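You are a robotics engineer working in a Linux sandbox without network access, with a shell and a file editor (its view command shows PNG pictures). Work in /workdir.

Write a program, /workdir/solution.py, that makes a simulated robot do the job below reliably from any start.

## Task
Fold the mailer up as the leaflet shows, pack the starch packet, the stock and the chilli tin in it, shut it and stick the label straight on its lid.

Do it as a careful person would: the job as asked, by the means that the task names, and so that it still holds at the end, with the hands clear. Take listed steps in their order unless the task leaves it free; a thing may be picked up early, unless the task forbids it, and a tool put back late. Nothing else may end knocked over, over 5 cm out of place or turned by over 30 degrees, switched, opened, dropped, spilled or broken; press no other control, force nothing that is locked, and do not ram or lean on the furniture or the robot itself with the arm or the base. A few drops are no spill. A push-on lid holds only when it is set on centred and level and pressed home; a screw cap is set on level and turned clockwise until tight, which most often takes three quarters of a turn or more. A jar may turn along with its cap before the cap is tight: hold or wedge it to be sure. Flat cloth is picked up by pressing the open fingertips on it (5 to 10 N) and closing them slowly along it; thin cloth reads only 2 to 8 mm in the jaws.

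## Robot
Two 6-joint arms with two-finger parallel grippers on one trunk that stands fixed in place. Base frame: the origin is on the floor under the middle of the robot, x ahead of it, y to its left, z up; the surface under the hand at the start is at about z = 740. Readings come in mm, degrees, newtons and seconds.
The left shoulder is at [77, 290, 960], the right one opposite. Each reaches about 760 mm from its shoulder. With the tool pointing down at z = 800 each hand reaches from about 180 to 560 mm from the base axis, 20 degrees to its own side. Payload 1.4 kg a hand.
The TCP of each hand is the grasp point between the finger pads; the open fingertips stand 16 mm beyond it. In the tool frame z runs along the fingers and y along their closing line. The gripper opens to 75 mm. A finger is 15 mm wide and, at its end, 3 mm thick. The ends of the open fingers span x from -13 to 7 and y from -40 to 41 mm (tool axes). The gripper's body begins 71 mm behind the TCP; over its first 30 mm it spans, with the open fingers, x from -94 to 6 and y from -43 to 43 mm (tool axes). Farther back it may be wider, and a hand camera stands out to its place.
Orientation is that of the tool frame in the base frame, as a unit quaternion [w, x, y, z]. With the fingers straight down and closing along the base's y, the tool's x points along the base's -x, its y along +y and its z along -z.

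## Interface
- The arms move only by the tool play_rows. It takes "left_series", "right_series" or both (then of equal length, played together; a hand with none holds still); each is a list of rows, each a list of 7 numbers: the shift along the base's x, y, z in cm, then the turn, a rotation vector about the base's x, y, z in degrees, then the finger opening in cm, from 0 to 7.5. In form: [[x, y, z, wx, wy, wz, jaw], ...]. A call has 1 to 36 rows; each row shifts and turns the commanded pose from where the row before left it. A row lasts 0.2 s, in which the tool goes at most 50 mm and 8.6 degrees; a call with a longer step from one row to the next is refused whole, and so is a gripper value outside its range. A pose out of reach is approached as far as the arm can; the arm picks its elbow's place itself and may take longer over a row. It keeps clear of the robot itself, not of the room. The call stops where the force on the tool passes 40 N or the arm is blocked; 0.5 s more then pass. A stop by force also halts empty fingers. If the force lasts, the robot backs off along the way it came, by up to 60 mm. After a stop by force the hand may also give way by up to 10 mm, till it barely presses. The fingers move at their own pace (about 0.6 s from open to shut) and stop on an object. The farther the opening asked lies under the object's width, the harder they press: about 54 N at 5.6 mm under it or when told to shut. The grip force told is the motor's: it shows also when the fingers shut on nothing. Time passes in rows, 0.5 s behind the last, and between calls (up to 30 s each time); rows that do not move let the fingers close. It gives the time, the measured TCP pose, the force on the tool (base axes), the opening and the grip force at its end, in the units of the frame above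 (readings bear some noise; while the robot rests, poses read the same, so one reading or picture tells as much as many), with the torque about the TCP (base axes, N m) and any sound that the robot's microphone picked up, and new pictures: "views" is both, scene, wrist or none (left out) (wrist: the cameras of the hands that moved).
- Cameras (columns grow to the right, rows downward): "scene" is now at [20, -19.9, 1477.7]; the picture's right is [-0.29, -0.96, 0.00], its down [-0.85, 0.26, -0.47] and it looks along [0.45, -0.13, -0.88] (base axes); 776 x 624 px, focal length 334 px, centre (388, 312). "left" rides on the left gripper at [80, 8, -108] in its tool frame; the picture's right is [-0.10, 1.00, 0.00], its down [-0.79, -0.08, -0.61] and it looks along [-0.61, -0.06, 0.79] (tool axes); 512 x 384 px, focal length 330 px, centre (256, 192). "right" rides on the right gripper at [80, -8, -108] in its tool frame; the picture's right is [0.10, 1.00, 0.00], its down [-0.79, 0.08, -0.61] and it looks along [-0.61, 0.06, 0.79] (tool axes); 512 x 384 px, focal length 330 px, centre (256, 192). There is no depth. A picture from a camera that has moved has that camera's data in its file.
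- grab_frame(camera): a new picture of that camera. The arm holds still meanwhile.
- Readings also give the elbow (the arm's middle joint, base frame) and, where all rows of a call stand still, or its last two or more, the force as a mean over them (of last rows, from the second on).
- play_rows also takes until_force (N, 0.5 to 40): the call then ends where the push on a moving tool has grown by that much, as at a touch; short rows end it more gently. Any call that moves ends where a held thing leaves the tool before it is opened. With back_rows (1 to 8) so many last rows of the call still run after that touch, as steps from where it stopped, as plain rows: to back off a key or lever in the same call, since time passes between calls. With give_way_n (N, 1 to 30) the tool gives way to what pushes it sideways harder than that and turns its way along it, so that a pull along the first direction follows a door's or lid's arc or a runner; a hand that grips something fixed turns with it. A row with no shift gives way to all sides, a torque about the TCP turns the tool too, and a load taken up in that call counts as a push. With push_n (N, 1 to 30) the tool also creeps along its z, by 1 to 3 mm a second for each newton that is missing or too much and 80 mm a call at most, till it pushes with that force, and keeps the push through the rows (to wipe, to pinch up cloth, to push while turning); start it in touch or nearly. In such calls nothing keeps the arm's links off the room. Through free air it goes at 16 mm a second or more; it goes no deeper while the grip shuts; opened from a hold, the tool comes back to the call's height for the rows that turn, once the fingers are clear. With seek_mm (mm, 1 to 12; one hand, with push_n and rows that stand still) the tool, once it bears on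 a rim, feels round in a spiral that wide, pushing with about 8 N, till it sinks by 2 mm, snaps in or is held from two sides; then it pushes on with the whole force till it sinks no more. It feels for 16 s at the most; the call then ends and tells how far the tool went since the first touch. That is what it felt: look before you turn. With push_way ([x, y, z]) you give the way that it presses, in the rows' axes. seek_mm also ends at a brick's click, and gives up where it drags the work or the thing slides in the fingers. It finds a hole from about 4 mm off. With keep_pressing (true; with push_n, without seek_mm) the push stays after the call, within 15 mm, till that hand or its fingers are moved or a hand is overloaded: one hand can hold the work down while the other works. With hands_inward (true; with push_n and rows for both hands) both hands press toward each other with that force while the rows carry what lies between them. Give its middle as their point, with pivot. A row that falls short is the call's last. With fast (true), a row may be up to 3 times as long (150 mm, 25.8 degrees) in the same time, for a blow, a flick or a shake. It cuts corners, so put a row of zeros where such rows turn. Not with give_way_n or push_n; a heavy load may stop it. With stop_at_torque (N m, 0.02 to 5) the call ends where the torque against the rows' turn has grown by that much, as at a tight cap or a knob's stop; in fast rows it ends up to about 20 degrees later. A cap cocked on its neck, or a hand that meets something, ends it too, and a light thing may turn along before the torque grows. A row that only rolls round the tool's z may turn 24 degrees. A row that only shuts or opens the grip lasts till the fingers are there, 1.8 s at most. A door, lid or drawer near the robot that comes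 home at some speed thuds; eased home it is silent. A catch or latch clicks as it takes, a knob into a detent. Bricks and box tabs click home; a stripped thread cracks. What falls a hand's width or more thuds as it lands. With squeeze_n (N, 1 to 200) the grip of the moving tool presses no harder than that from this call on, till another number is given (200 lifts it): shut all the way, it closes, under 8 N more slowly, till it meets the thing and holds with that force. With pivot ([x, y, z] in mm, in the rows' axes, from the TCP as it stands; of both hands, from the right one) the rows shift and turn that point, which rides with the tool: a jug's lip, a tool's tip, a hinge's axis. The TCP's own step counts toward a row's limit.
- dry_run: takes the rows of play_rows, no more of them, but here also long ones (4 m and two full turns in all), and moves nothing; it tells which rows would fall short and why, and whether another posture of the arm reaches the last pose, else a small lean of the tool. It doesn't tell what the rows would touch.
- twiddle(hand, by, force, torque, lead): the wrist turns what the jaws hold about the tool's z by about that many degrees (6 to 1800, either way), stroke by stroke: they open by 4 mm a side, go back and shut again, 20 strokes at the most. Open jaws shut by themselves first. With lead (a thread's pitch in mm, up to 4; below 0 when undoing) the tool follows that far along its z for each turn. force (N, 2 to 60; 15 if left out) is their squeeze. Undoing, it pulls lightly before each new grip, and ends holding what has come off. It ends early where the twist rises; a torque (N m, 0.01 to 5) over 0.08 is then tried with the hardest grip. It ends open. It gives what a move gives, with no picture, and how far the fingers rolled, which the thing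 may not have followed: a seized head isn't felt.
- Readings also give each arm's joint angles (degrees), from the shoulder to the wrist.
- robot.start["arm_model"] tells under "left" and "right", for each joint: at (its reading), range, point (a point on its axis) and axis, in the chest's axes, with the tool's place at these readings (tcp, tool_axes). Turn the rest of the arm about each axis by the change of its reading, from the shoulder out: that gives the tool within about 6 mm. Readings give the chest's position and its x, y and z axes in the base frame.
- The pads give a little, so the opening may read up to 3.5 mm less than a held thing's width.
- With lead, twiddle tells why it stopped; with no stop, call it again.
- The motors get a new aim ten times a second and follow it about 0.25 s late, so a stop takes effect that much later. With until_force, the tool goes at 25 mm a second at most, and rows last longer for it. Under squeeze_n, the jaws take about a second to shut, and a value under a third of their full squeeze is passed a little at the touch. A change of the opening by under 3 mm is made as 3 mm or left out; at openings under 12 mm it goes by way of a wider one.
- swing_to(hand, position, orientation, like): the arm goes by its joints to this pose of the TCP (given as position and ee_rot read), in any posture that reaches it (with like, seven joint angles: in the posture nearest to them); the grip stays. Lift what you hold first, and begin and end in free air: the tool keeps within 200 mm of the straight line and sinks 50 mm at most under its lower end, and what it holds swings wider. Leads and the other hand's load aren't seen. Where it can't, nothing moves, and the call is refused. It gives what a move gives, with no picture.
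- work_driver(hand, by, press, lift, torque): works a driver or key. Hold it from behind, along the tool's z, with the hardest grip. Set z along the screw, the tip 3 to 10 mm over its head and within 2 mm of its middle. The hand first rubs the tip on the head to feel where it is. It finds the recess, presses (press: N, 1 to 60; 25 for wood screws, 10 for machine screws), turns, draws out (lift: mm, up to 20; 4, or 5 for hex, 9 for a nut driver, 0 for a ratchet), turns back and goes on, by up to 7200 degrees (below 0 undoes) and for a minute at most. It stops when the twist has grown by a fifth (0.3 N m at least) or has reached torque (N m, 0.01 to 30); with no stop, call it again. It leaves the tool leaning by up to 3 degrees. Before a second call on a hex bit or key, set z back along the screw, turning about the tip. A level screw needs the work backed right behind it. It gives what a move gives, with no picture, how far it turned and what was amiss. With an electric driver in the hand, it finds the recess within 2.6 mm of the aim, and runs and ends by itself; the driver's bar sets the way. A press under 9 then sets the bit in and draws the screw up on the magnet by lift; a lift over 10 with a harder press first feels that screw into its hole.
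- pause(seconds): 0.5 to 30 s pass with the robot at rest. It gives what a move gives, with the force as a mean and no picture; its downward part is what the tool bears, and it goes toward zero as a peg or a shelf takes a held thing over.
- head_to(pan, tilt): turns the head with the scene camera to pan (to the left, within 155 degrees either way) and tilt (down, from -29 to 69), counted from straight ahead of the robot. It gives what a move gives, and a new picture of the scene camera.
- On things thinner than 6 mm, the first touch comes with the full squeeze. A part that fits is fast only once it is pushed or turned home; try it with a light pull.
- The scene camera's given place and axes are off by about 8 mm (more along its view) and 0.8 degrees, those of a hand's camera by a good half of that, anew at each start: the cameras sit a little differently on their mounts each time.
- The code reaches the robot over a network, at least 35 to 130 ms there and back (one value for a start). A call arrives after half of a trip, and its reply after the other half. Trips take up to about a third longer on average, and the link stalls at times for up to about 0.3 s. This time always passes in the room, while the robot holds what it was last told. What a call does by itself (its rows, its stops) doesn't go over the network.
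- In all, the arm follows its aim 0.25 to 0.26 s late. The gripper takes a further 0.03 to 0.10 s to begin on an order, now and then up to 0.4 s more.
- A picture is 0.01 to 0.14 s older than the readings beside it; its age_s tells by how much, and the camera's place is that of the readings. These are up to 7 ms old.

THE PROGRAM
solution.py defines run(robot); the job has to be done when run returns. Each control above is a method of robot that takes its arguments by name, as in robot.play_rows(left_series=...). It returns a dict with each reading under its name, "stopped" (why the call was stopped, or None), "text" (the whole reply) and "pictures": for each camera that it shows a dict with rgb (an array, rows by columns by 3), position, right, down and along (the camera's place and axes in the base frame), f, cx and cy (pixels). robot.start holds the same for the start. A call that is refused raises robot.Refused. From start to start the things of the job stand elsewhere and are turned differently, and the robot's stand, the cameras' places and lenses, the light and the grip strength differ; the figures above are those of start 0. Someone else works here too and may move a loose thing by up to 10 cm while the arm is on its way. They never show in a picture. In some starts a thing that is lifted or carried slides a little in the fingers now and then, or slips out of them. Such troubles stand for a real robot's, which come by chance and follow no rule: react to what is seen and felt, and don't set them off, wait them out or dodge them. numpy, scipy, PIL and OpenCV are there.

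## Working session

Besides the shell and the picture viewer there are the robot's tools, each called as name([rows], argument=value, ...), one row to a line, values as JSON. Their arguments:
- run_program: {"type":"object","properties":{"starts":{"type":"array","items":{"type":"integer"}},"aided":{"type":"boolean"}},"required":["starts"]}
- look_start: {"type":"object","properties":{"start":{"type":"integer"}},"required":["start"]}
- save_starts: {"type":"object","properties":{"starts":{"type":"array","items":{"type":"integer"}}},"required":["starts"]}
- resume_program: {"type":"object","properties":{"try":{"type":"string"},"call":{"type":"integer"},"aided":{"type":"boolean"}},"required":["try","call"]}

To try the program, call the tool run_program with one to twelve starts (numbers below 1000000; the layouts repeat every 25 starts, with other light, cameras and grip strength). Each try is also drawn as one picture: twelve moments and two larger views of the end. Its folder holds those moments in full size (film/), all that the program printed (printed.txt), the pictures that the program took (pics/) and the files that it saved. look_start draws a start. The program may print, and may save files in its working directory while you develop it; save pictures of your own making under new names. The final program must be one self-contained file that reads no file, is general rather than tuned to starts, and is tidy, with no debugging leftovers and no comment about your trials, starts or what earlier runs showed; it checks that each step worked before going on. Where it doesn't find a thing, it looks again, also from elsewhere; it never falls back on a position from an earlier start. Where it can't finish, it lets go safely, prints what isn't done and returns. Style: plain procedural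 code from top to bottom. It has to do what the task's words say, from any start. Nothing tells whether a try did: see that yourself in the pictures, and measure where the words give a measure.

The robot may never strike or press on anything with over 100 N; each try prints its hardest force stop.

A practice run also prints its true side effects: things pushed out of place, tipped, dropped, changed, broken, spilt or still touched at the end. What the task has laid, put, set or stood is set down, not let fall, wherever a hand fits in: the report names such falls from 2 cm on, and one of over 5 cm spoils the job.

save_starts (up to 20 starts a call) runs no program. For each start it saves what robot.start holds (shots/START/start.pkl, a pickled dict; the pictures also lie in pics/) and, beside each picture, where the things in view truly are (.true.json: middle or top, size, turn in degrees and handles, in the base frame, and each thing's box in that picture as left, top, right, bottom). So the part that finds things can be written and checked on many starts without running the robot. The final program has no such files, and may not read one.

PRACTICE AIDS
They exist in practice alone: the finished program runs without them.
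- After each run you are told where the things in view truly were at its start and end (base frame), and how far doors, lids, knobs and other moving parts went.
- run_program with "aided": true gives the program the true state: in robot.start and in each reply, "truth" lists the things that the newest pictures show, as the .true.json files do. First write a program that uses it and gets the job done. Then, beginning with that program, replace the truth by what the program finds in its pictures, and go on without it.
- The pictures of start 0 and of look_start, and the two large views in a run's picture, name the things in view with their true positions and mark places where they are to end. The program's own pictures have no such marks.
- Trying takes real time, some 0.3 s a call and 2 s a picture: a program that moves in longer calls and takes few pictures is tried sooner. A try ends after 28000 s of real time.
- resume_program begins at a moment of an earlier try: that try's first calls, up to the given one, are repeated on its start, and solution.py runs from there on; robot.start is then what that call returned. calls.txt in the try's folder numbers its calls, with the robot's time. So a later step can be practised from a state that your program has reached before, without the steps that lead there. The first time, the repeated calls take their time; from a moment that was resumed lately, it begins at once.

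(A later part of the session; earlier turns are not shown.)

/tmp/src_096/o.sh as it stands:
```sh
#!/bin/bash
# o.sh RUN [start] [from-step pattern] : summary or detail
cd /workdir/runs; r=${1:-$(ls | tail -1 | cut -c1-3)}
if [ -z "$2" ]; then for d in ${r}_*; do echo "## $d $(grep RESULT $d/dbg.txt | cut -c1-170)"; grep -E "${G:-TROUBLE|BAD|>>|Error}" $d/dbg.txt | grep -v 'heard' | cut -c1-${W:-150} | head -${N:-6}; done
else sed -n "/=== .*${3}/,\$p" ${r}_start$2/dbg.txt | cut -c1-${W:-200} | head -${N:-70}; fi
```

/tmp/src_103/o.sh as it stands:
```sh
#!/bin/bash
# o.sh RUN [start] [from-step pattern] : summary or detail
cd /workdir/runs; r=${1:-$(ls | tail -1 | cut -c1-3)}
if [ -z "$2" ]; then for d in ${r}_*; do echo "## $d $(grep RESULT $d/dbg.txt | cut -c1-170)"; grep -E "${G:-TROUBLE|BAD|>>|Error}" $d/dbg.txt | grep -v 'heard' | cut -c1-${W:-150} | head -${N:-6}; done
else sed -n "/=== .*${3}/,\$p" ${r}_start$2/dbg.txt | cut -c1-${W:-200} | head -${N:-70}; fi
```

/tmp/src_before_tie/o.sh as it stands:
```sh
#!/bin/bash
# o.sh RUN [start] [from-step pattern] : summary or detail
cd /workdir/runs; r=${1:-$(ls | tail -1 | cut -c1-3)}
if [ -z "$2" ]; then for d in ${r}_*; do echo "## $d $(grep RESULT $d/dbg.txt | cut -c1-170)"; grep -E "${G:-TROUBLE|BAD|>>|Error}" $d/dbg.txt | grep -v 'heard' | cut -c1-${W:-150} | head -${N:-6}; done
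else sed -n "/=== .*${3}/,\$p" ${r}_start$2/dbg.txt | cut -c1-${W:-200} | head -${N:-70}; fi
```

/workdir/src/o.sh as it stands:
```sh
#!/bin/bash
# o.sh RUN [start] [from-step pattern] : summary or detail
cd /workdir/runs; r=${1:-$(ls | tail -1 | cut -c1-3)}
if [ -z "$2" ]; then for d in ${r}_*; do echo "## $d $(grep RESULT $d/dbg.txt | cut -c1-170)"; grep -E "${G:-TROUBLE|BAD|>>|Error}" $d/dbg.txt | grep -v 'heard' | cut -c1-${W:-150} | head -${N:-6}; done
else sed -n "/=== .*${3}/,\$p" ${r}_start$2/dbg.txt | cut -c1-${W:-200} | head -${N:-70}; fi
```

```bash
cd /workdir; N=8 W=170 src/o.sh 104
```

```text
## 104_start400 RESULT DONE
   TROUBLE pack the chilli tin: the chilli tin has been moved
## 104_start403 RESULT DONE
   TROUBLE fold the right back ear: a back ear does not fold
## 104_start405 RESULT DONE
   TROUBLE fold the left back ear: a back ear does not fold
   >> left hand out of reach, approached as far as the arm can row 7 (row 7: the arm would meet the other arm; short by 8.0 mm and 5.0 degrees)
   >> left hand out of reach, approached as far as the arm can row 1 (row 1: the arm would meet the other arm; short by 18.0 mm and 8.0 degrees)
   TROUBLE raise the front wall: a pose is out of reach
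   >> left hand out of reach, approached as far as the arm can row 4 (row 4: the arm would meet the other arm; short by 16.0 mm and 1.0 degrees)
   >> left hand out of reach, approached as far as the arm can row 2 (row 2: the arm would meet the other arm; short by 16.0 mm and 1.0 degrees)
   VISION BAD q=0.44 at [ 410. -124.    4.] err[-3.   2.7  0.8] FW-52 LFE+40 RFE+41 2.4s
   >> left hand out of reach, approached as far as the arm can row 12 (row 12: the arm would meet the other arm; short by 12.0 mm and 6.0 degrees)
## 104_start406 RESULT DONE
## 104_start407 RESULT DONE
   TROUBLE fold the left back ear: a back ear does not fold
   TROUBLE fold the right back ear: a back ear does not fold
   TROUBLE pack the stock: the stock has been moved
## 104_start409 RESULT DONE
   TROUBLE fold the left back ear: a back ear does not fold
   TROUBLE fold the right back ear: a back ear does not fold
## 104_start411 RESULT DONE
## 104_start413 RESULT DONE
   >> right hand out of reach, approached as far as the arm can row 7 (row 7: the arm would meet the other arm; short by 38.0 mm and 0.0 degrees)
   TROUBLE fold the left back ear: a pose is out of reach
## 104_start433 RESULT DONE
## 104_start437 RESULT DONE
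   TROUBLE fold the right back ear: a back ear does not fold
   TROUBLE fold the right back ear: a back ear does not fold
## 104_start439 RESULT DONE
## 104_start449 RESULT DONE
   TROUBLE pack the stock: the stock is not in the fingers
```

```bash
cd /workdir && N=90 W=190 src/o.sh 104 405 "raise the front wall" | sed -E 's/ (sta|sto|chi)\[[^]]*\]//g'
```

```text
=== raise the front wall: call 84 t=243.2
#85 lift_front_wall/pinch:773 R[50 -112 79]e[-3 -2 -3]F[-5 0 1]w36 M[2 1 -1]
#86 lift_front_wall/pinch:774 R[82 -110 47]e[2 1 2]F[-2 0 0]w2.1 M[2 2 -1]
#87 lift_front_wall/tilt_back_wall:904 L[-56 210 187]e[3 -2 7]F[-2 1 -1]w50 R[92 -109 38]e[3 1 4]F[-5 -1 3]w2.1 M[7 2 -1]t20
#88 lift_front_wall/reach_under_front_wall:947 L[-121 81 79]e[1 1 3]F[1 0 2]w59 M[7 2 -1]t20
#89 lift_front_wall/reach_under_front_wall:948 L[-87 81 55]e[-2 1 -1]F[-1 0 2]w59 M[7 2 -1]t20
#90 lift_front_wall/tilt_back_wall:904 R[90 -108 41]e[3 3 4]F[3 1 3]w2.1 M[6 2 -1]t17
#91 lift_front_wall/let_go:781 L[-91 80 54]e[-2 0 -1]F[0 0 0]w59 R[57 -110 112]e[1 1 -1]F[1 0 -1]w36 M[11 3 -1]t30
#92 raise_front_wall/lift_front_wall:962 R[-8 -51 57]e[2 3 2]F[1 -1 1]w44 M[11 3 -1]t30
#93 raise_front_wall/lift_front_wall:963 L[-85 80 54]e[-2 0 -1]F[0 1 0]w59 R[-19 -54 27]e[1 0 -1]F[1 0 2]w44 M[5 2 -1]t16
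#94 raise_front_wall/lift_front_wall:965 L[-84 79 51]e[1 4 -4]F[-1 -2 -3]w59 R[-20 -55 2]e[3 2 -1]F[0 -1 16]w44 M[5 4 -3] FW=36
#95 lift_front_wall/hold:744 R[-21 -55 1]e[2 1 -2]F[0 0 22]w44 M[5 4 -3]
#96 lift_front_wall/push_front_wall:936 L[-78 80 60]e[2 5 -2]F[-3 0 -4]w59 R[-25 -56 0]e[-2 1 -3]F[5 2 24]w44 M[5 4 -3] FW=44
#97 lift_front_wall/push_front_wall:936 L[-74 80 63]e[-4 5 -5]F[-4 -4 -4]w60 R[-25 -56 0]e[-2 1 -3]F[5 2 25]w44 M[5 4 -3] FW=48
#98 raise_front_wall/lift_front_wall:968 L[-102 77 39]e[4 2 2]F[1 1 1]w2.5 R[-21 -55 1]e[2 1 -2]F[0 -1 23]w44 M[5 4 -3] FW=45
#99 raise_front_wall/lift_front_wall:970 L[-101 78 41]e[5 2 4]F[0 2 2]w2.5 R[16 -55 29]e[-1 -1 1]F[-4 -1 0]w44 M[7 4 -2]t1
   see q=0.57 at [ 414. -125.    4.] err[ 2.4  1.2 -0.5]  1.3s
#100 raise_front_wall/lift_front_wall:972 R[25 -53 5]e[0 -2 2]F[0 -1 2]w44 M[-2 -1 1]t2 FW=42
#101 lift_front_wall/hold:744 R[22 -52 1]e[-3 -1 -2]F[-1 0 26]w44 M[-2 -1 1]
#102 raise_front_wall/lift_front_wall:974 L[-81 81 51]e[-8 -2 -7]F[-1 -4 -5]w60 M[-2 -1 0] FW=38
#103 raise_front_wall/push_front_wall:936 L[-65 82 66]e[-5 0 -3]F[-6 -2 -3]w61 R[19 -51 0]e[-7 -1 -3]F[5 -1 28]w44 M[-2 -1 0] FW=56
#104 raise_front_wall/push_front_wall:936 L[-42 84 75]e[3 1 0]F[-5 1 -1]w61 R[18 -51 0]e[-7 -1 -3]F[5 1 27]w44 M[-1 -1 0] FW=88
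#105 raise_front_wall/push_front_wall:936 L[-24 84 73]e[3 1 -4]F[-5 2 3]w60 R[18 -51 0]e[-7 -1 -3]F[5 1 28]w44 M[-1 -1 0] FW=111
#106 raise_front_wall/push_front_wall:936 L[-8 85 64]e[3 2 -5]F[-5 2 4]w60 R[18 -51 0]e[-7 -1 -3]F[5 1 26]w44 M[-1 -1 0] FW=133 RO=0
#107 raise_front_wall/push_front_wall:936 L[-4 85 59]e[-4 2 0]F[-7 3 8]w60 R[18 -52 -1]e[-7 -1 -4]F[3 1 28]w44 M[-1 -1 0] FW=138 LFE=-6 RFE=-6
#108 raise_front_wall/hold:744 R[24 -51 3]e[-1 -1 0]F[0 -1 13]w44 M[-1 -1 0]
#109 raise_front_wall/push_front_wall:936 L[1 84 51]e[-6 1 1]F[-8 2 13]w60 R[23 -51 2]e[-2 0 -1]F[2 1 14]w44 M[-1 -1 0] FW=145 LFE=-20 RFE=-20
#110 raise_front_wall/push_front_wall:936 L[5 84 42]e[-7 1 3]F[-8 -2 19]w60 R[23 -51 2]e[-2 0 -1]F[2 0 15]w44 M[-1 -1 0] FW=151 LFE=-41 RFE=-41
#111 raise_front_wall/push_front_wall:936 L[9 84 30]e[-8 0 2]F[-7 -1 25]w59 R[23 -51 2]e[-2 0 -1]F[3 1 14]w44 M[-1 -1 0] FW=161 LFE=-78 RFE=-78
#112 raise_front_wall:995 L[-93 82 110]e[-1 0 -3]F[0 1 -2]w60 R[23 -52 1]e[-2 -1 -2]F[1 0 24]w44 M[-1 -1 0] FW=92 LFE=-39 RFE=-39
#113 raise_front_wall/look:662 L[-80 122 133]e[-30 -93 -47]F[-1 0 -2]w57 M[-1 -1 0]
   >> left hand out of reach, approached as far as the arm can row 7 (row 7: the arm would meet the other arm; short by 8.0 mm and 5.0 degrees)
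#114 raise_front_wall/look:662 L[-80 122 133]e[-30 -93 -47]F[0 -2 -2]w57 M[-1 -1 0]
   >> left hand out of reach, approached as far as the arm can row 1 (row 1: the arm would meet the other arm; short by 18.0 mm and 8.0 degrees)
   TROUBLE raise the front wall: a pose is out of reach
#115 recover/withdraw:791 L[-81 121 135]e[31 5 -48]F[0 -2 0]w57 M[-1 -1 0]
   >> left hand out of reach, approached as far as the arm can row 4 (row 4: the arm would meet the other arm; short by 16.0 mm and 1.0 degrees)
#116 recover/withdraw:793 L[-81 121 135]e[0 0 -21]F[0 0 -1]w57 M[-1 -1 0]
   >> left hand out of reach, approached as far as the arm can row 2 (row 2: the arm would meet the other arm; short by 16.0 mm and 1.0 degrees)
#117 recover/hold_on:750 R[24 -51 3]e[-1 0 0]F[0 1 12]w44 M[-1 -1 0]
#118 recover/look:662 L[-49 215 184]e[1 0 4]F[4 -2 0]w51 M[-1 -1 0]
   VISION BAD q=0.44 at [ 410. -124.    4.] err[-3.   2.7  0.8] FW-52 LFE+40 RFE+41 2.4s
#119 release/let_go:781 L[-55 214 184]e[1 0 4]F[3 -2 -1]w51 R[13 -55 81]e[1 -2 -2]F[1 0 -2]w44 M[9 -1 -1]t30
#120 raise_front_wall/release:800 R[12 -54 152]e[1 -2 -2]F[0 0 -3]w44 M[9 -1 -1]t30
#121 raise_front_wall/hold_down:755 R[18 -51 25]e[1 -1 0]F[-1 0 2]w44 M[7 -1 -2]t25 BW=31
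#122 raise_front_wall/hold_down:756 L[-51 214 184]e[1 0 4]F[2 -2 0]w51 R[23 -50 4]e[-1 -1 1]F[0 0 2]w44 M[1 -2 -2]t1
#123 hold_down/hold:744 R[21 -51 1]e[-3 -1 -2]F[0 -1 26]w44 M[1 -1 -2]
#124 raise_front_wall/reach_under_front_wall:947 L[-96 127 149]e[20 48 73]F[-2 2 0]w57 M[1 -1 -2]
   >> left hand out of reach, approached as far as the arm can row 12 (row 12: the arm would meet the other arm; short by 12.0 mm and 6.0 degrees)
#125 raise_front_wall/reach_under_front_wall:947 L[-96 127 149]e[20 48 73]F[-2 2 0]w57 M[1 -1 -2]
   >> left hand out of reach, approached as far as the arm can row 1 (row 1: the arm would meet the other arm; short by 23.0 mm and 8.0 degrees)
   TROUBLE raise the front wall: a pose is out of reach
#126 recover/withdraw:791 L[-97 127 150]e[5 -2 -59]F[-2 4 -2]w57 M[1 -1 -2]
   >> left hand out of reach, approached as far as the arm can row 4 (row 4: the arm would meet the other arm; short by 19.0 mm and 1.0 degrees)
#127 recover/withdraw:793 L[-96 127 150]e[0 0 -4]F[-2 3 -1]w57 M[1 -1 -2]
   >> left hand out of reach, approached as far as the arm can row 2 (row 2: the arm would meet the other arm; short by 7.0 mm and 0.0 degrees)
#128 recover/hold_on:750 R[21 -51 1]e[-3 -1 -2]F[0 -1 27]w44 M[1 -1 -2]
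#129 recover/look:662 L[-97 126 150]e[-39 -88 -30]F[-1 3 -1]w57 M[1 -1 -2] LO=4
   >> left hand out of reach, approached as far as the arm can row 1 (row 1: the arm would meet the other arm; short by 7.0 mm and 0.0 degrees)
#130 recover/look:662 L[-58 215 176]e[0 1 -4]F[-1 0 0]w51 M[1 -1 -2]
   VISION BAD q=0.37 at [ 407. -122.    3.] err[-3.1  2.7  1. ] FW-52 LFE+39 RFE+42 2.5s
#131 release/let_go:781 L[-64 214 176]e[-1 1 -4]F[2 -1 1]w51 R[10 -52 81]e[0 0 -2]F[1 1 -1]w44 M[9 -2 -1]t28 LO=1
#132 raise_front_wall/release:800 R[10 -52 153]e[-1 -1 -1]F[-1 -1 -2]w44 M[9 -2 -1]t28
#133 raise_front_wall/hold_down:755 R[16 -50 26]e[0 0 1]F[-2 -1 2]w44 M[8 -2 -1]t26
#134 raise_front_wall/hold_down:756 L[-56 214 176]e[0 1 -4]F[1 -1 0]w51 R[22 -50 4]e[-1 0 1]F[-1 -1 2]w44 M[1 -2 -1]
#135 hold_down/hold:744 R[18 -51 1]e[-4 -1 -2]F[1 -1 28]w44 M[1 -2 -1]
#136 raise_front_wall/reach_under_front_wall:947 L[-96 127 148]e[20 46 72]F[-1 2 0]w57 M[1 -2 -1]
   >> left hand out of reach, approached as far as the arm can row 12 (row 12: the arm would meet the other arm; short by 11.0 mm and 6.0 degrees)
#137 raise_front_wall/reach_under_front_wall:947 L[-96 127 148]e[20 46 72]F[-1 3 0]w57 M[1 -2 -1]
   >> left hand out of reach, approached as far as the arm can row 1 (row 1: the arm would meet the other arm; short by 22.0 mm and 9.0 degrees)
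   TROUBLE raise the front wall: a pose is out of reach
#138 recover/withdraw:791 L[-96 128 149]e[5 -1 -59]F[-3 4 -1]w57 M[1 -2 -1]
   >> left hand out of reach, approached as far as the arm can row 4 (row 4: the arm would meet the other arm; short by 20.0 mm and 1.0 degrees)
#139 recover/withdraw:793 L[-96 128 149]e[0 0 -5]F[-1 3 0]w57 M[1 -2 -1]
   >> left hand out of reach, approached as far as the arm can row 2 (row 2: the arm would meet the other arm; short by 9.0 mm and 0.0 degrees)
#140 recover/hold_on:750 R[19 -51 1]e[-4 -1 -2]F[0 -1 27]w44 M[1 -2 -1]
#141 recover/look:662 L[-96 128 149]e[-41 -88 -31]F[-2 3 0]w57 M[1 -2 -1] LO=4
   >> left hand out of reach, approached as far as the arm can row 1 (row 1: the arm would meet the other arm; short by 9.0 mm and 0.0 degrees)
#142 recover/look:662 L[-55 216 175]e[0 0 -5]F[4 -3 1]w51 M[1 -2 -1]
   VISION BAD q=0.37 at [ 406. -120.    3.] err[-2.4  3.1  0.2] FW-52 LFE+39 RFE+42 2.5s
#143 release/let_go:781 L[-65 214 175]e[-1 0 -5]F[3 -1 1]w51 R[10 -51 80]e[-1 -1 -3]F[2 0 -1]w44 M[8 -2 -1]t29 LO=1
#144 raise_front_wall/release:800 R[9 -52 151]e[-1 -1 -3]F[-4 -2 -2]w44 M[8 -2 -1]t29
#145 raise_front_wall/hold_down:755 R[18 -49 25]e[1 1 0]F[1 0 2]w44 M[6 -2 -1]t25
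#146 raise_front_wall/hold_down:756 L[-57 214 175]e[-1 0 -5]F[1 -1 0]w51 R[23 -51 4]e[-1 -2 1]F[-1 0 2]w44 M[0 -2 -1]
#147 hold_down/hold:744 R[19 -51 1]e[-5 -1 -2]F[0 -1 28]w44 M[0 -2 -1]
#148 raise_front_wall/reach_under_front_wall:947 L[-97 126 147]e[19 44 71]F[-2 3 0]w57 M[0 -2 -1]
   >> left hand out of reach, approached as far as the arm can row 12 (row 12: the arm would meet the other arm; short by 9.0 mm and 5.0 degrees)
#149 raise_front_wall/reach_under_front_wall:947 L[-97 126 147]e[19 44 71]F[-1 2 0]w57 M[0 -2 -1]
   >> left hand out of reach, approached as far as the arm can row 1 (row 1: the arm would meet the other arm; short by 19.0 mm and 9.0 degrees)
   TROUBLE raise the front wall: a pose is out of reach
```

```bash
cd /workdir && cat src/p5.py
```

```text
# ---------------------------------------------------------------- grips

def unit(vector):
    return np.divide(vector, np.linalg.norm(vector) + 1e-9)


def hold(side, force):
    """Presses the mailer to the table where this hand has it."""
    S['holds'] = {side: pressing(S['aim'][side], force)}
    move({side: [S['holds'][side]]}, 5)


def hold_on():
    """Presses again after a stop, which eases both hands."""
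    for side, held in S['holds'].items():
        move({side: [held]}, 6, rest=2)


def hold_down(side, u, v, R, jaw, force=20):
    """Holds the card to the table with both fingertips."""
    move({side: rise(side) + [pose(side, [u, v, 130], R, jaw), pose(side, [u, v, 25], R, jaw)]}, free=True)
    move({side: [pose(side, [u, v, 3], R, jaw)]}, 5)
    hold(side, force)


def hold_by_side_panel(side):
    hold_down(side, -25, 182, tool(0, 5), 46)


def keep_up(side, limit=18):
    require(np.linalg.norm(tip_error(side)) < limit, 'a hand is held back')


def holds_card(side):
    return 0.8 < opening(side) < 12


def pinch(side, aim, far=70):
    move({side: [backed(aim, far, 36), backed(aim, 45, 36)]}, free=True)
    move({side: [backed(aim, 0, 36)] + [backed(aim, 0, 0)] * 4}, 12, squeeze_n=200)
    require(holds_card(side), 'the fingers missed the card')


def let_go(side, jaw=36, far=80):
    aim = S['aim'][side]
    S['holds'].pop(side, None)
    move({side: [backed(aim, 0)] * 2 + [backed(aim, 0, jaw)] * 3 + [backed(aim, far, jaw)]}, 20)


def withdraw(side):
    """Opens a hand and draws it back and up from wherever it has got to."""
    S['holds'].pop(side, None)
    aim = S['aim'][side] = *measured(side), opening(side), NO_PUSH
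    jaw = 0 if has_label(side) else max(36, opening(side))
    if aim[0][2] < TABLE + 170 or jaw > aim[2]:
        with suppress(Trouble):
            move({side: [backed(aim, 0, jaw)] * 3 + [backed(aim, 60, jaw)]}, 15)
    with suppress(Trouble):
        move({side: rise(side, 170)}, 20)


def release(side):
    """Takes a hand off the mailer, if it is still low."""
    if S['aim'][side][0][2] < TABLE + 100:
        let_go(side, max(36, opening(side)))
        move({side: rise(side, 170)})


def place_of(x):
    return x[[0, 1, 5]]


def frame_at(place):
    return np.array([*place[:2], TABLE]), spin(2, place[2])


def carry(hands, goal):
    """Takes the mailer, held by these hands, to a place (x, y, yaw) on the table."""
    (origin, axes), start = mailer_frame(), place_of(S['mailer'])

    def aim_at(side, share, height):
        p, R = S['aim'][side][:2]
        there, turned = frame_at(start + share * (goal - start))
        return there + turned @ axes.T @ (p - origin) + height * UP, turned @ axes.T @ R, 0, NO_PUSH

    move({side: [aim_at(side, *stage) for stage in ((0, 3), (0.33, 3), (0.67, 3), (1, 3), (1, 0))] for side in hands}, 10)
    S['mailer'][[0, 1, 5]] = goal


def flap_aim(side, hinge, out, yaw, finger, jaw, a, r, lean, inward=0, along=0):
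    """A finger behind a flap at angle a, r from its level crease, pushing toward the crease and along the arc."""
    c, s = cos_sin(a)
    radial, tangent = c * np.array([*out, 0]) + s * UP, c * UP - s * np.array([*out, 0])
    R = tool(yaw, lean, np.degrees(np.arctan2(-out[1], -out[0])))
    return pose(side, np.array([*hinge, 1.5]) + r * radial, R, jaw, finger, along * tangent - inward * radial)


# ---------------------------------------------------------------- front and back walls, ears

def drag(places, point, force):
    """One stroke of both hands, lightly pressed on the mailer, that takes it through three places."""
    spots = {side: [pose(side, point, tool(0, 15, -60), 50, 1, frame=frame_at(place - [0, 0, places[1, 2]])) for place in places] for side in HANDS}
    move({side: [raised(spots[side][0], 100), raised(spots[side][0], 20)] for side in HANDS}, free=True)
    move({side: [spots[side][0], pressing(spots[side][0], force)] for side in HANDS}, 6)
    for stage in (1, 2):
        pulls = {side: 3.5 * unit(spots[side][stage][0] - spots[side][stage - 1][0]) for side in HANDS}
        move({side: [(*spot[:3], pulls[side] - force * UP) for spot in spots[side][stage - 1:stage + 1]] for side in HANDS}, 6, rest=1)
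    for _ in range(2):
        lags = {side: -tip_error(side) * [1, 1, 0] for side in HANDS}
        if max(map(np.linalg.norm, lags.values())) > 5:
            move({side: [(*spots[side][2][:3], S['aim'][side][3] + 0.15 * lags[side])] for side in HANDS}, 6, rest=2)
    S['mailer'][[0, 1, 5]] = places[2]
    ends = {side: (spots[side][2][0] + tip_error(side), *spots[side][2][1:]) for side in HANDS}
    move({side: [ends[side], raised(ends[side], 110)] for side in HANDS}, 25, free=True, views='both')
    observe(shift=15)


def drag_blank(goal):
    """A stroke toward the goal that keeps the flat blank clear of other things."""
    start = place_of(S['mailer'])
    share = min(1, 28 / (abs(goal[2] - start[2]) + 1e-6))
    middle, end = (roomy_place(*(start + part * (goal - start))[:2], [start[2] + part * (goal[2] - start[2])]) for part in (share / 2, share))
    drag(np.array([start, middle, goal if share == 1 else end]), [0, 105, 3], 4)


def align_blank(tolerance=20):
    goal, last = roomy_place(400, 0, np.arange(-12, 13, 3)), np.inf
    for _ in range(8):
        miss = np.linalg.norm((place_of(S['mailer']) - goal) * [1, 1, 3])
        if miss < tolerance or (miss < 70 and miss > last - 10):
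            break
        last = miss
        drag_blank(goal)
    require(abs(S['mailer'][5]) < 25, 'the blank does not slide into place')


def back_ear_aim(side, wall, lean):
    c, s = cos_sin(wall)
    return pose(side, [61.5 + 40 * c - 25 * s, 110, 1.5 + 40 * s + 25 * c], tool(0, lean), 0)


def fold_back_ear(side):
    """Lifts a back ear's edge with a finger pad and folds it flat over, so that it springs back to upright."""
    ear, low = ('back ear', side), (15, 19, 11)[S['tries'] % 3]

    def aim(a, r, lean, inward=0, along=0):
        return flap_aim(side, (92, 110), (0, 1), 0, 1, 50, a, r, lean, inward, along)

    if angle(ear) > 75:
        return
    align_blank(70)
    if angle(('back ear', -side)) > 70:
        pinch(-side, back_ear_aim(-side, 0, 0))
        hold(-side, 15)
    else:
        hold_down(-side, 70, 70, tool(0, 15), 75)
    move({side: [raised(aim(0, 68, low), 110), raised(aim(0, 68, low), 22)]}, free=True)
    move({side: [aim(0, 68, low, 0, -3)] * 2}, 4)
    move({side: [aim(0, 55, low, 0, -3), aim(0, 55, low, 7, -2)]}, 4)
    move({side: [aim(0, 55, low, 7, 1)] + [aim(a, r, lean, inward, 2) for a, r, lean, inward in
                 ((10, 55, low, 7), (20, 55, low, 7), (30, 55, 20, 6), (40, 54, 30, 5), (50, 52, 45, 3), (55, 42, 50, 1))]}, 4)
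    move({side: [aim(a, 39, 50, 0, 2) for a in (70, 90, 110, 130, 150, 170)]}, 7, rest=1)
    move({side: [aim(a, 39, 50) for a in (170, 140, 110, 80, 60)] + [aim(45, 84, 40)]}, 14)
    let_go(-side, max(36, opening(-side)))
    look({ear: (88, 8)}, {ear: (25, 20)})
    require(angle(ear) > 75, 'a back ear does not fold')


def tilt_back_wall(side, by):
    move({side: [swung(S['aim'][side], [61.5, 0, 1.5], [0, -a, 0], 2) for a in np.linspace(0, by, 7)]}, 8)


def raise_back_wall():
    """Hand over hand by its ears; on the way the hands set the blank straight."""
    if angle('back') > 22:
        return
    align_blank(70)
    pinch(LEFT, back_ear_aim(LEFT, angle('back'), 0))
    tilt_back_wall(LEFT, 48 - angle('back'))
    pinch(RIGHT, back_ear_aim(RIGHT, 48, 0))
    carry(HANDS, roomy_place(388, 0, np.arange(-6, 7, 3), rear=268, nearest=385))
    let_go(LEFT)
    tilt_back_wall(RIGHT, 47)
    tilt_back_wall(RIGHT, -47)
    let_go(RIGHT)
    look({'back': (35, 12), 'lid': (-1, 3), ('back ear', LEFT): (90, 4), ('back ear', RIGHT): (90, 4)})
    require(angle('back') > 22, 'the back wall does not stay up')


def front_wall_aim(a, along=0, r=None, jaw=60):
    r = r or np.interp(a, [70, 110], [50, 54])
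    return flap_aim(LEFT, (-61.5, 82), (-1, 0), -90, -1, jaw, a, r, np.interp(a, [45, 100, 140, 170], [43, 50, 50, 35]), 0, along)


def push_front_wall(angles, force):
    """The left hand pushes the wall through the angles, and harder where it lags; the right one bears against the push."""
    held, extra = S['holds'][RIGHT], 0
    for first, last in zip(angles, angles[1:]):
        for stroke in (np.linspace(first, last, 4)[1:], [last] * 3):
            aims = [front_wall_aim(a, force(a) + extra) for a in stroke]
            pushes = [aim[3] * [1, 1, 0] for aim in aims]
            move({LEFT: aims, RIGHT: [(*held[:3], held[3] - unit(push) * min(np.linalg.norm(push), -held[3][2] / 5)) for push in pushes]}, 8)
            lag = -tip_error(LEFT) @ unit(S['aim'][LEFT][3])
            extra = np.clip(extra + 0.17 * lag, -2.5, 4)
            if lag < 9:
                break


def reach_under_front_wall(a):
    def aim(u, z, lean):
        return pose(LEFT, [u, 82, z], tool(-90, lean), 60, -1)

    move({LEFT: rise(LEFT) + [aim(-145, 125, 10), aim(-141, 65, 22)]}, free=True)
    move({LEFT: [aim(-80 - 50 * cos_sin(a)[0], 50 * cos_sin(a)[1] - 3, 36), front_wall_aim(a)]}, 12)


def lift_front_wall():
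    """Tips the blank back to get a finger under the front wall, presses it flat again, and holds it clear of that wall."""
    def holder(u, tilt=0, force=0):
        return pose(RIGHT, [61.5, 52, 0] + spin(1, tilt) @ [u - 61.5, 0, 3], tool(0, 5), 44, 0, -force * UP)

    pinch(RIGHT, back_ear_aim(RIGHT, angle('back'), 35))
    release(LEFT)
    tilt_back_wall(RIGHT, -22)
    reach_under_front_wall(42)
    tilt_back_wall(RIGHT, 6)
    let_go(RIGHT)
    move({RIGHT: rise(RIGHT) + [raised(holder(-20, 40), 50), holder(-20, 40)]}, free=True)
    move({RIGHT: [holder(-20, 30), holder(-20, 18, 1)]}, 6)
    shares = np.linspace(0, 1, 11)[1:]
    move({RIGHT: [holder(-20, 18 * (1 - share), 1 + 13 * share) for share in shares], LEFT: [front_wall_aim(42, 4.5 * share) for share in shares]}, 10)
    hold(RIGHT, 20)
    push_front_wall([42, 52, 66], lambda a: 5.5)
    move({LEFT: [front_wall_aim(55, 3)] + [front_wall_aim(46, 1, jaw=jaw) for jaw in (60, 45, 30, 15, 0, 0, 0)], RIGHT: [holder(-20, 0, 20)]}, 16, squeeze_n=200)
    require(holds_card(LEFT), 'the finger missed the front wall')
    move({RIGHT: [holder(-20), raised(holder(-20), 20), raised(holder(23), 25)], LEFT: [S['aim'][LEFT]]}, 12, views='both')
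    observe({'front': (45, 4)}, shift=10)
    move({RIGHT: [raised(holder(23), 15), holder(23)]}, 5)
    hold(RIGHT, 23)
    move({LEFT: [front_wall_aim(46, 1, jaw=jaw) for jaw in (15, 30, 45, 60)]})


def raise_front_wall():
    """Folds the front wall over until it springs back to upright."""
    def outcome(wall, width, ears):
        return {'front': (wall, width), 'back': (angle('back') - 3, 4), ('front ear', LEFT): (ears, 10), ('front ear', RIGHT): (ears, 10)}

    if angle('front') > 72:
        return
    release(RIGHT)
    if angle('front') < 33:
        lift_front_wall()
    else:
        hold_down(RIGHT, 23, 52, tool(0, 5), 44, 23)
        release(LEFT)
        reach_under_front_wall(min(angle('front') - 8, 42))
    push_front_wall([46, 65, 85, 105, 125, 140], lambda a: np.interp(a, [46, 65, 140], [3, 6, 8]))
    keep_up(LEFT, 26)
    hold(RIGHT, 10)
    push_front_wall([140, 150, 160, 170], lambda a: 8 + (a - 140) * 0.37)
    move({LEFT: [front_wall_aim(a, (a - 90) * 0.08) for a in (150, 130, 110, 90)] + [front_wall_aim(70, 0, 58), front_wall_aim(60, 0, 105)], RIGHT: [pressing(S['aim'][RIGHT], 20)]}, 10)
    look(outcome(90, 7, -38), outcome(55, 12, -5), outcome(10, 12, 0))
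    require(angle('front') > 72, 'the front wall does not stay up')


def fold_front_ear(side):
    """Sweeps a front ear into the jaws and rolls it in against the wall, so that it springs back to point at the lid."""
    ear = 'front ear', side

    def aim(wall, a, e, jaw=0, lean=8, height=42):
        """The outer finger at angle a round the ear's crease, the jaws turned to take an ear at angle e."""
        R = spin(1, wall - 90)
        return pose(side, [-61.5, 110, 1.5] + R @ spin(2, -a) @ [-1.5 * (jaw > 0), 39, height], R @ spin(2, -e) @ tool(90, lean, -90), jaw, 1)

    if -side not in S['holds']:
        hold_by_side_panel(-side)
    wall, now = angle('front'), angle(ear)
    first = next((e for e in np.arange(now, 90, 2) if min(leeway(side, aim(wall, now - 30, e, 66, -10)), leeway(side, aim(wall, e, e))) > 3), 90)
    above = aim(wall, now - 30, first, 66, -10)
    move({side: rise(side, 150) + [aim(wall, now - 30, max(first, 50), 66, 0, 150), raised(above, 70), raised(above, 45)]}, free=True)
    move({side: [above, aim(wall, (now - 30 + first) / 2, first, 66, -10), aim(87, first, first, 66, 0)]
          + [aim(85, first, first, jaw) for jaw in (50, 35, 20, 8, 0, 0, 0)]}, 11, squeeze_n=200)
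    require(holds_card(side), 'the fingers missed a front ear')
    move({side: [aim(83, e, e) for e in np.linspace(first, 168, 12)]}, 10, rest=8)
    move({side: [aim(84, e, e) for e in (140, 120, 100, 86)]}, 12)
    let_go(side, 36, 70)
    look({ear: (85, 8), 'front': (87, 4)}, {ear: (10, 25), 'front': (87, 5)})
    require(angle(ear) > 72, 'a front ear does not stay in')


def fold_front_ears():
    for side in (RIGHT, LEFT):
        if angle(('front ear', side)) <= 72:
            fold_front_ear(side)
```

```bash
cd /workdir && cat src/p9.py && cat src/p2.py
```

```text
# ---------------------------------------------------------------- the job

def both(name):
    return [(name, side) for side in HANDS]


# what is to be done, the step that does it, and the creases that may have moved when it goes wrong
STEPS = [('find the blank', survey, []),
         ('lay the blank straight', align_blank, []),
         ('fold the left back ear', lambda: fold_back_ear(LEFT), both('back ear')),
         ('fold the right back ear', lambda: fold_back_ear(RIGHT), both('back ear')),
         ('raise the back wall', raise_back_wall, ['back']),
         ('raise the front wall', raise_front_wall, ['front', 'back']),
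         ('fold the front ears', fold_front_ears, both('front ear')),
         ('fold the left side wall', lambda: fold_side_wall(LEFT), ['back'] + side_panels(LEFT)),
         ('fold the right side wall', lambda: fold_side_wall(RIGHT), side_panels(RIGHT)),
         ('pack the starch packet', lambda: pack('starch packet'), ['lid']),
         ('pack the stock', lambda: pack('stock'), ['lid']),
         ('pack the chilli tin', lambda: pack('chilli tin'), ['lid']),
         ('fold the wings', fold_right_wing, ['lid'] + both('wing')),
         ('bend the tuck flap', bend_tuck, ['tuck']),
         ('tuck the lid in', tuck_lid_in, ['lid', 'tuck']),
         ('press the lid home', press_lid, ['lid']),
         ('turn the mailer', turn_mailer, []),
         ('lay the label on the lid', lay_label, []),
         ('press the label down', press_label, [])]


def recover(loose):
    """Frees the working hand, makes the other one hold the mailer again, and looks at what has become of it."""
    for side in HANDS:
        held = S['holds'].get(side)
        if held and (held[2] > 0 or opening(side) > 0.8):
            continue
        withdraw(side)
    hold_on()
    if angle('back') > 22 and angle(('outer', LEFT)) < 70 and not S['holds']:
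        hold_by_side_panel(RIGHT)  # until a side wall locks, the lid's weight tips the blank back
    if 'room' in S:
        look({panel: (angle(panel), 8) for panel in loose}, {panel: (45, 28) for panel in loose}, shift=15)


def attempt(name, step, loose):
    for S['tries'] in range(5):
        try:
            if S['tries']:
                recover(loose)
            step()
            return True
        except (Trouble, S['robot'].Refused) as trouble:
            print(f'{name}: {trouble}')
    return False


def begin(robot):
    S.update(robot=robot, reply=robot.start, command={}, aim={}, lead={}, warm={}, holds={}, locked=set(), label=None, clicks=0, errors=np.zeros((3, 15)),
             mailer=np.zeros(VIEWS), random=np.random.default_rng(0))
    for side in HANDS:
        rebase(side, opening(side))


def run(robot):
    begin(robot)
    for number, step in enumerate(STEPS):
        if not attempt(*step):
            for side in HANDS:
                withdraw(side)
            print('Not done:', ', '.join(name for name, *_ in STEPS[number:]))
            return
    print('The mailer is folded, packed, shut and labelled.')


# ---------------------------------------------------------------- the mailer's panels

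# name, parent, outline of the left half on the flat blank (u toward the lid, v to the left); the first point lies on the crease
MIDDLE = [('base', None, [(-61.5, 113), (61.5, 113)]),
          ('front', 'base', [(-61.5, 110), (-134, 110)]),
          ('back', 'base', [(61.5, 110), (134.5, 110)]),
          ('lid', 'back', [(134.5, 102), (254.5, 102)]),
          ('tuck', 'lid', [(254.5, 98), (300, 98), (314, 91), (320.5, 75)])]
SIDES = [('front ear', 'front', [(-63.5, 110), (-63.5, 167.5), (-115, 167.5), (-126, 152), (-130, 134), (-130, 110)]),
         ('back ear', 'back', [(63.5, 110), (63.5, 167.5), (115, 167.5), (126, 152), (130, 134), (130, 110)]),
         ('outer', 'base', [(-61.5, 113), (-61.5, 186), (61.5, 186), (61.5, 113)]),
         ('top', 'outer', [(-58, 186), (-58, 193), (58, 193), (58, 186)]),
         ('inner', 'top', [(-58, 193), (-55.5, 262.5), (55.5, 262.5), (58, 193)]),
         ('wing', 'lid', [(136, 102), (139.5, 120), (150, 136), (167, 153), (186, 166.5), (224, 166.5), (246, 102)])]


def build_model():
    keys, parents, pivots, axes, outlines = [], [], [], [], []
    for name, parent, half in MIDDLE:
        keys.append(name)
        parents.append(parent)
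        pivots.append([half[0][0], 0, 0])
        axes.append([0, -np.sign(half[0][0]), 0])
        outlines.append(np.array(half + [(u, -v) for u, v in half[::-1]]))
    for side in HANDS:
        for name, parent, outline in SIDES:
            keys.append((name, side))
            parents.append(parent if parent in keys else (parent, side))
            pivots.append([0, side * outline[0][1], 0])
            axes.append([side, 0, 0])
            outlines.append(np.array(outline) * [1, side])
    parents = [-1] + [keys.index(parent) for parent in parents[1:]]
    chart = np.full((700, 700), -1, np.int16)
    carries = np.eye(len(keys), dtype=bool)
    for k, outline in enumerate(outlines):
        cv2.fillPoly(chart, [np.round(outline[:, ::-1] + 350).astype(np.int32)], k)
        carries[k] |= carries[max(parents[k], 0)]
    edges = []
    for k, outline in enumerate(outlines):
        for a, b in zip(outline, np.roll(outline, -1, 0)):
            length = np.linalg.norm(b - a)
            along, count = (b - a) / length, int(length / 9)
            out = np.array([along[1], -along[0]]) * np.sign((a - outline.mean(0)) @ [along[1], -along[0]])
            for share in (np.arange(count) + 0.5) / max(count, 1):
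                point = a + share * (b - a)
                beyond = chart[tuple(np.round(point + 1.4 * out + 350).astype(int))]
                edges.append([*point, 0, *along, 0, *out, 0, k, beyond < 0 or (beyond != parents[k] and parents[beyond] != k)])
    edges = np.array(edges, float)
    return dict(keys=keys, parents=parents, pivots=np.array(pivots, float), axes=np.array(axes, float), chart=chart, carries=carries, outlines=outlines,
                points=edges[:, :3], along=edges[:, 3:6], out=edges[:, 6:9], panel=edges[:, 9].astype(int), cut=edges[:, 10] > 0)


M = build_model()


def panel_frames(origin, axes, angles):
    turns, shifts = [axes], [origin + 1.5 * axes[:, 2]]
    for parent, pivot, R in zip(M['parents'][1:], M['pivots'][1:], turn(M['axes'][1:] * angles[1:, None])):
        turns.append(turns[parent] @ R)
        shifts.append(shifts[parent] + turns[parent] @ pivot - turns[-1] @ pivot)
    return np.array(turns), np.array(shifts)
```

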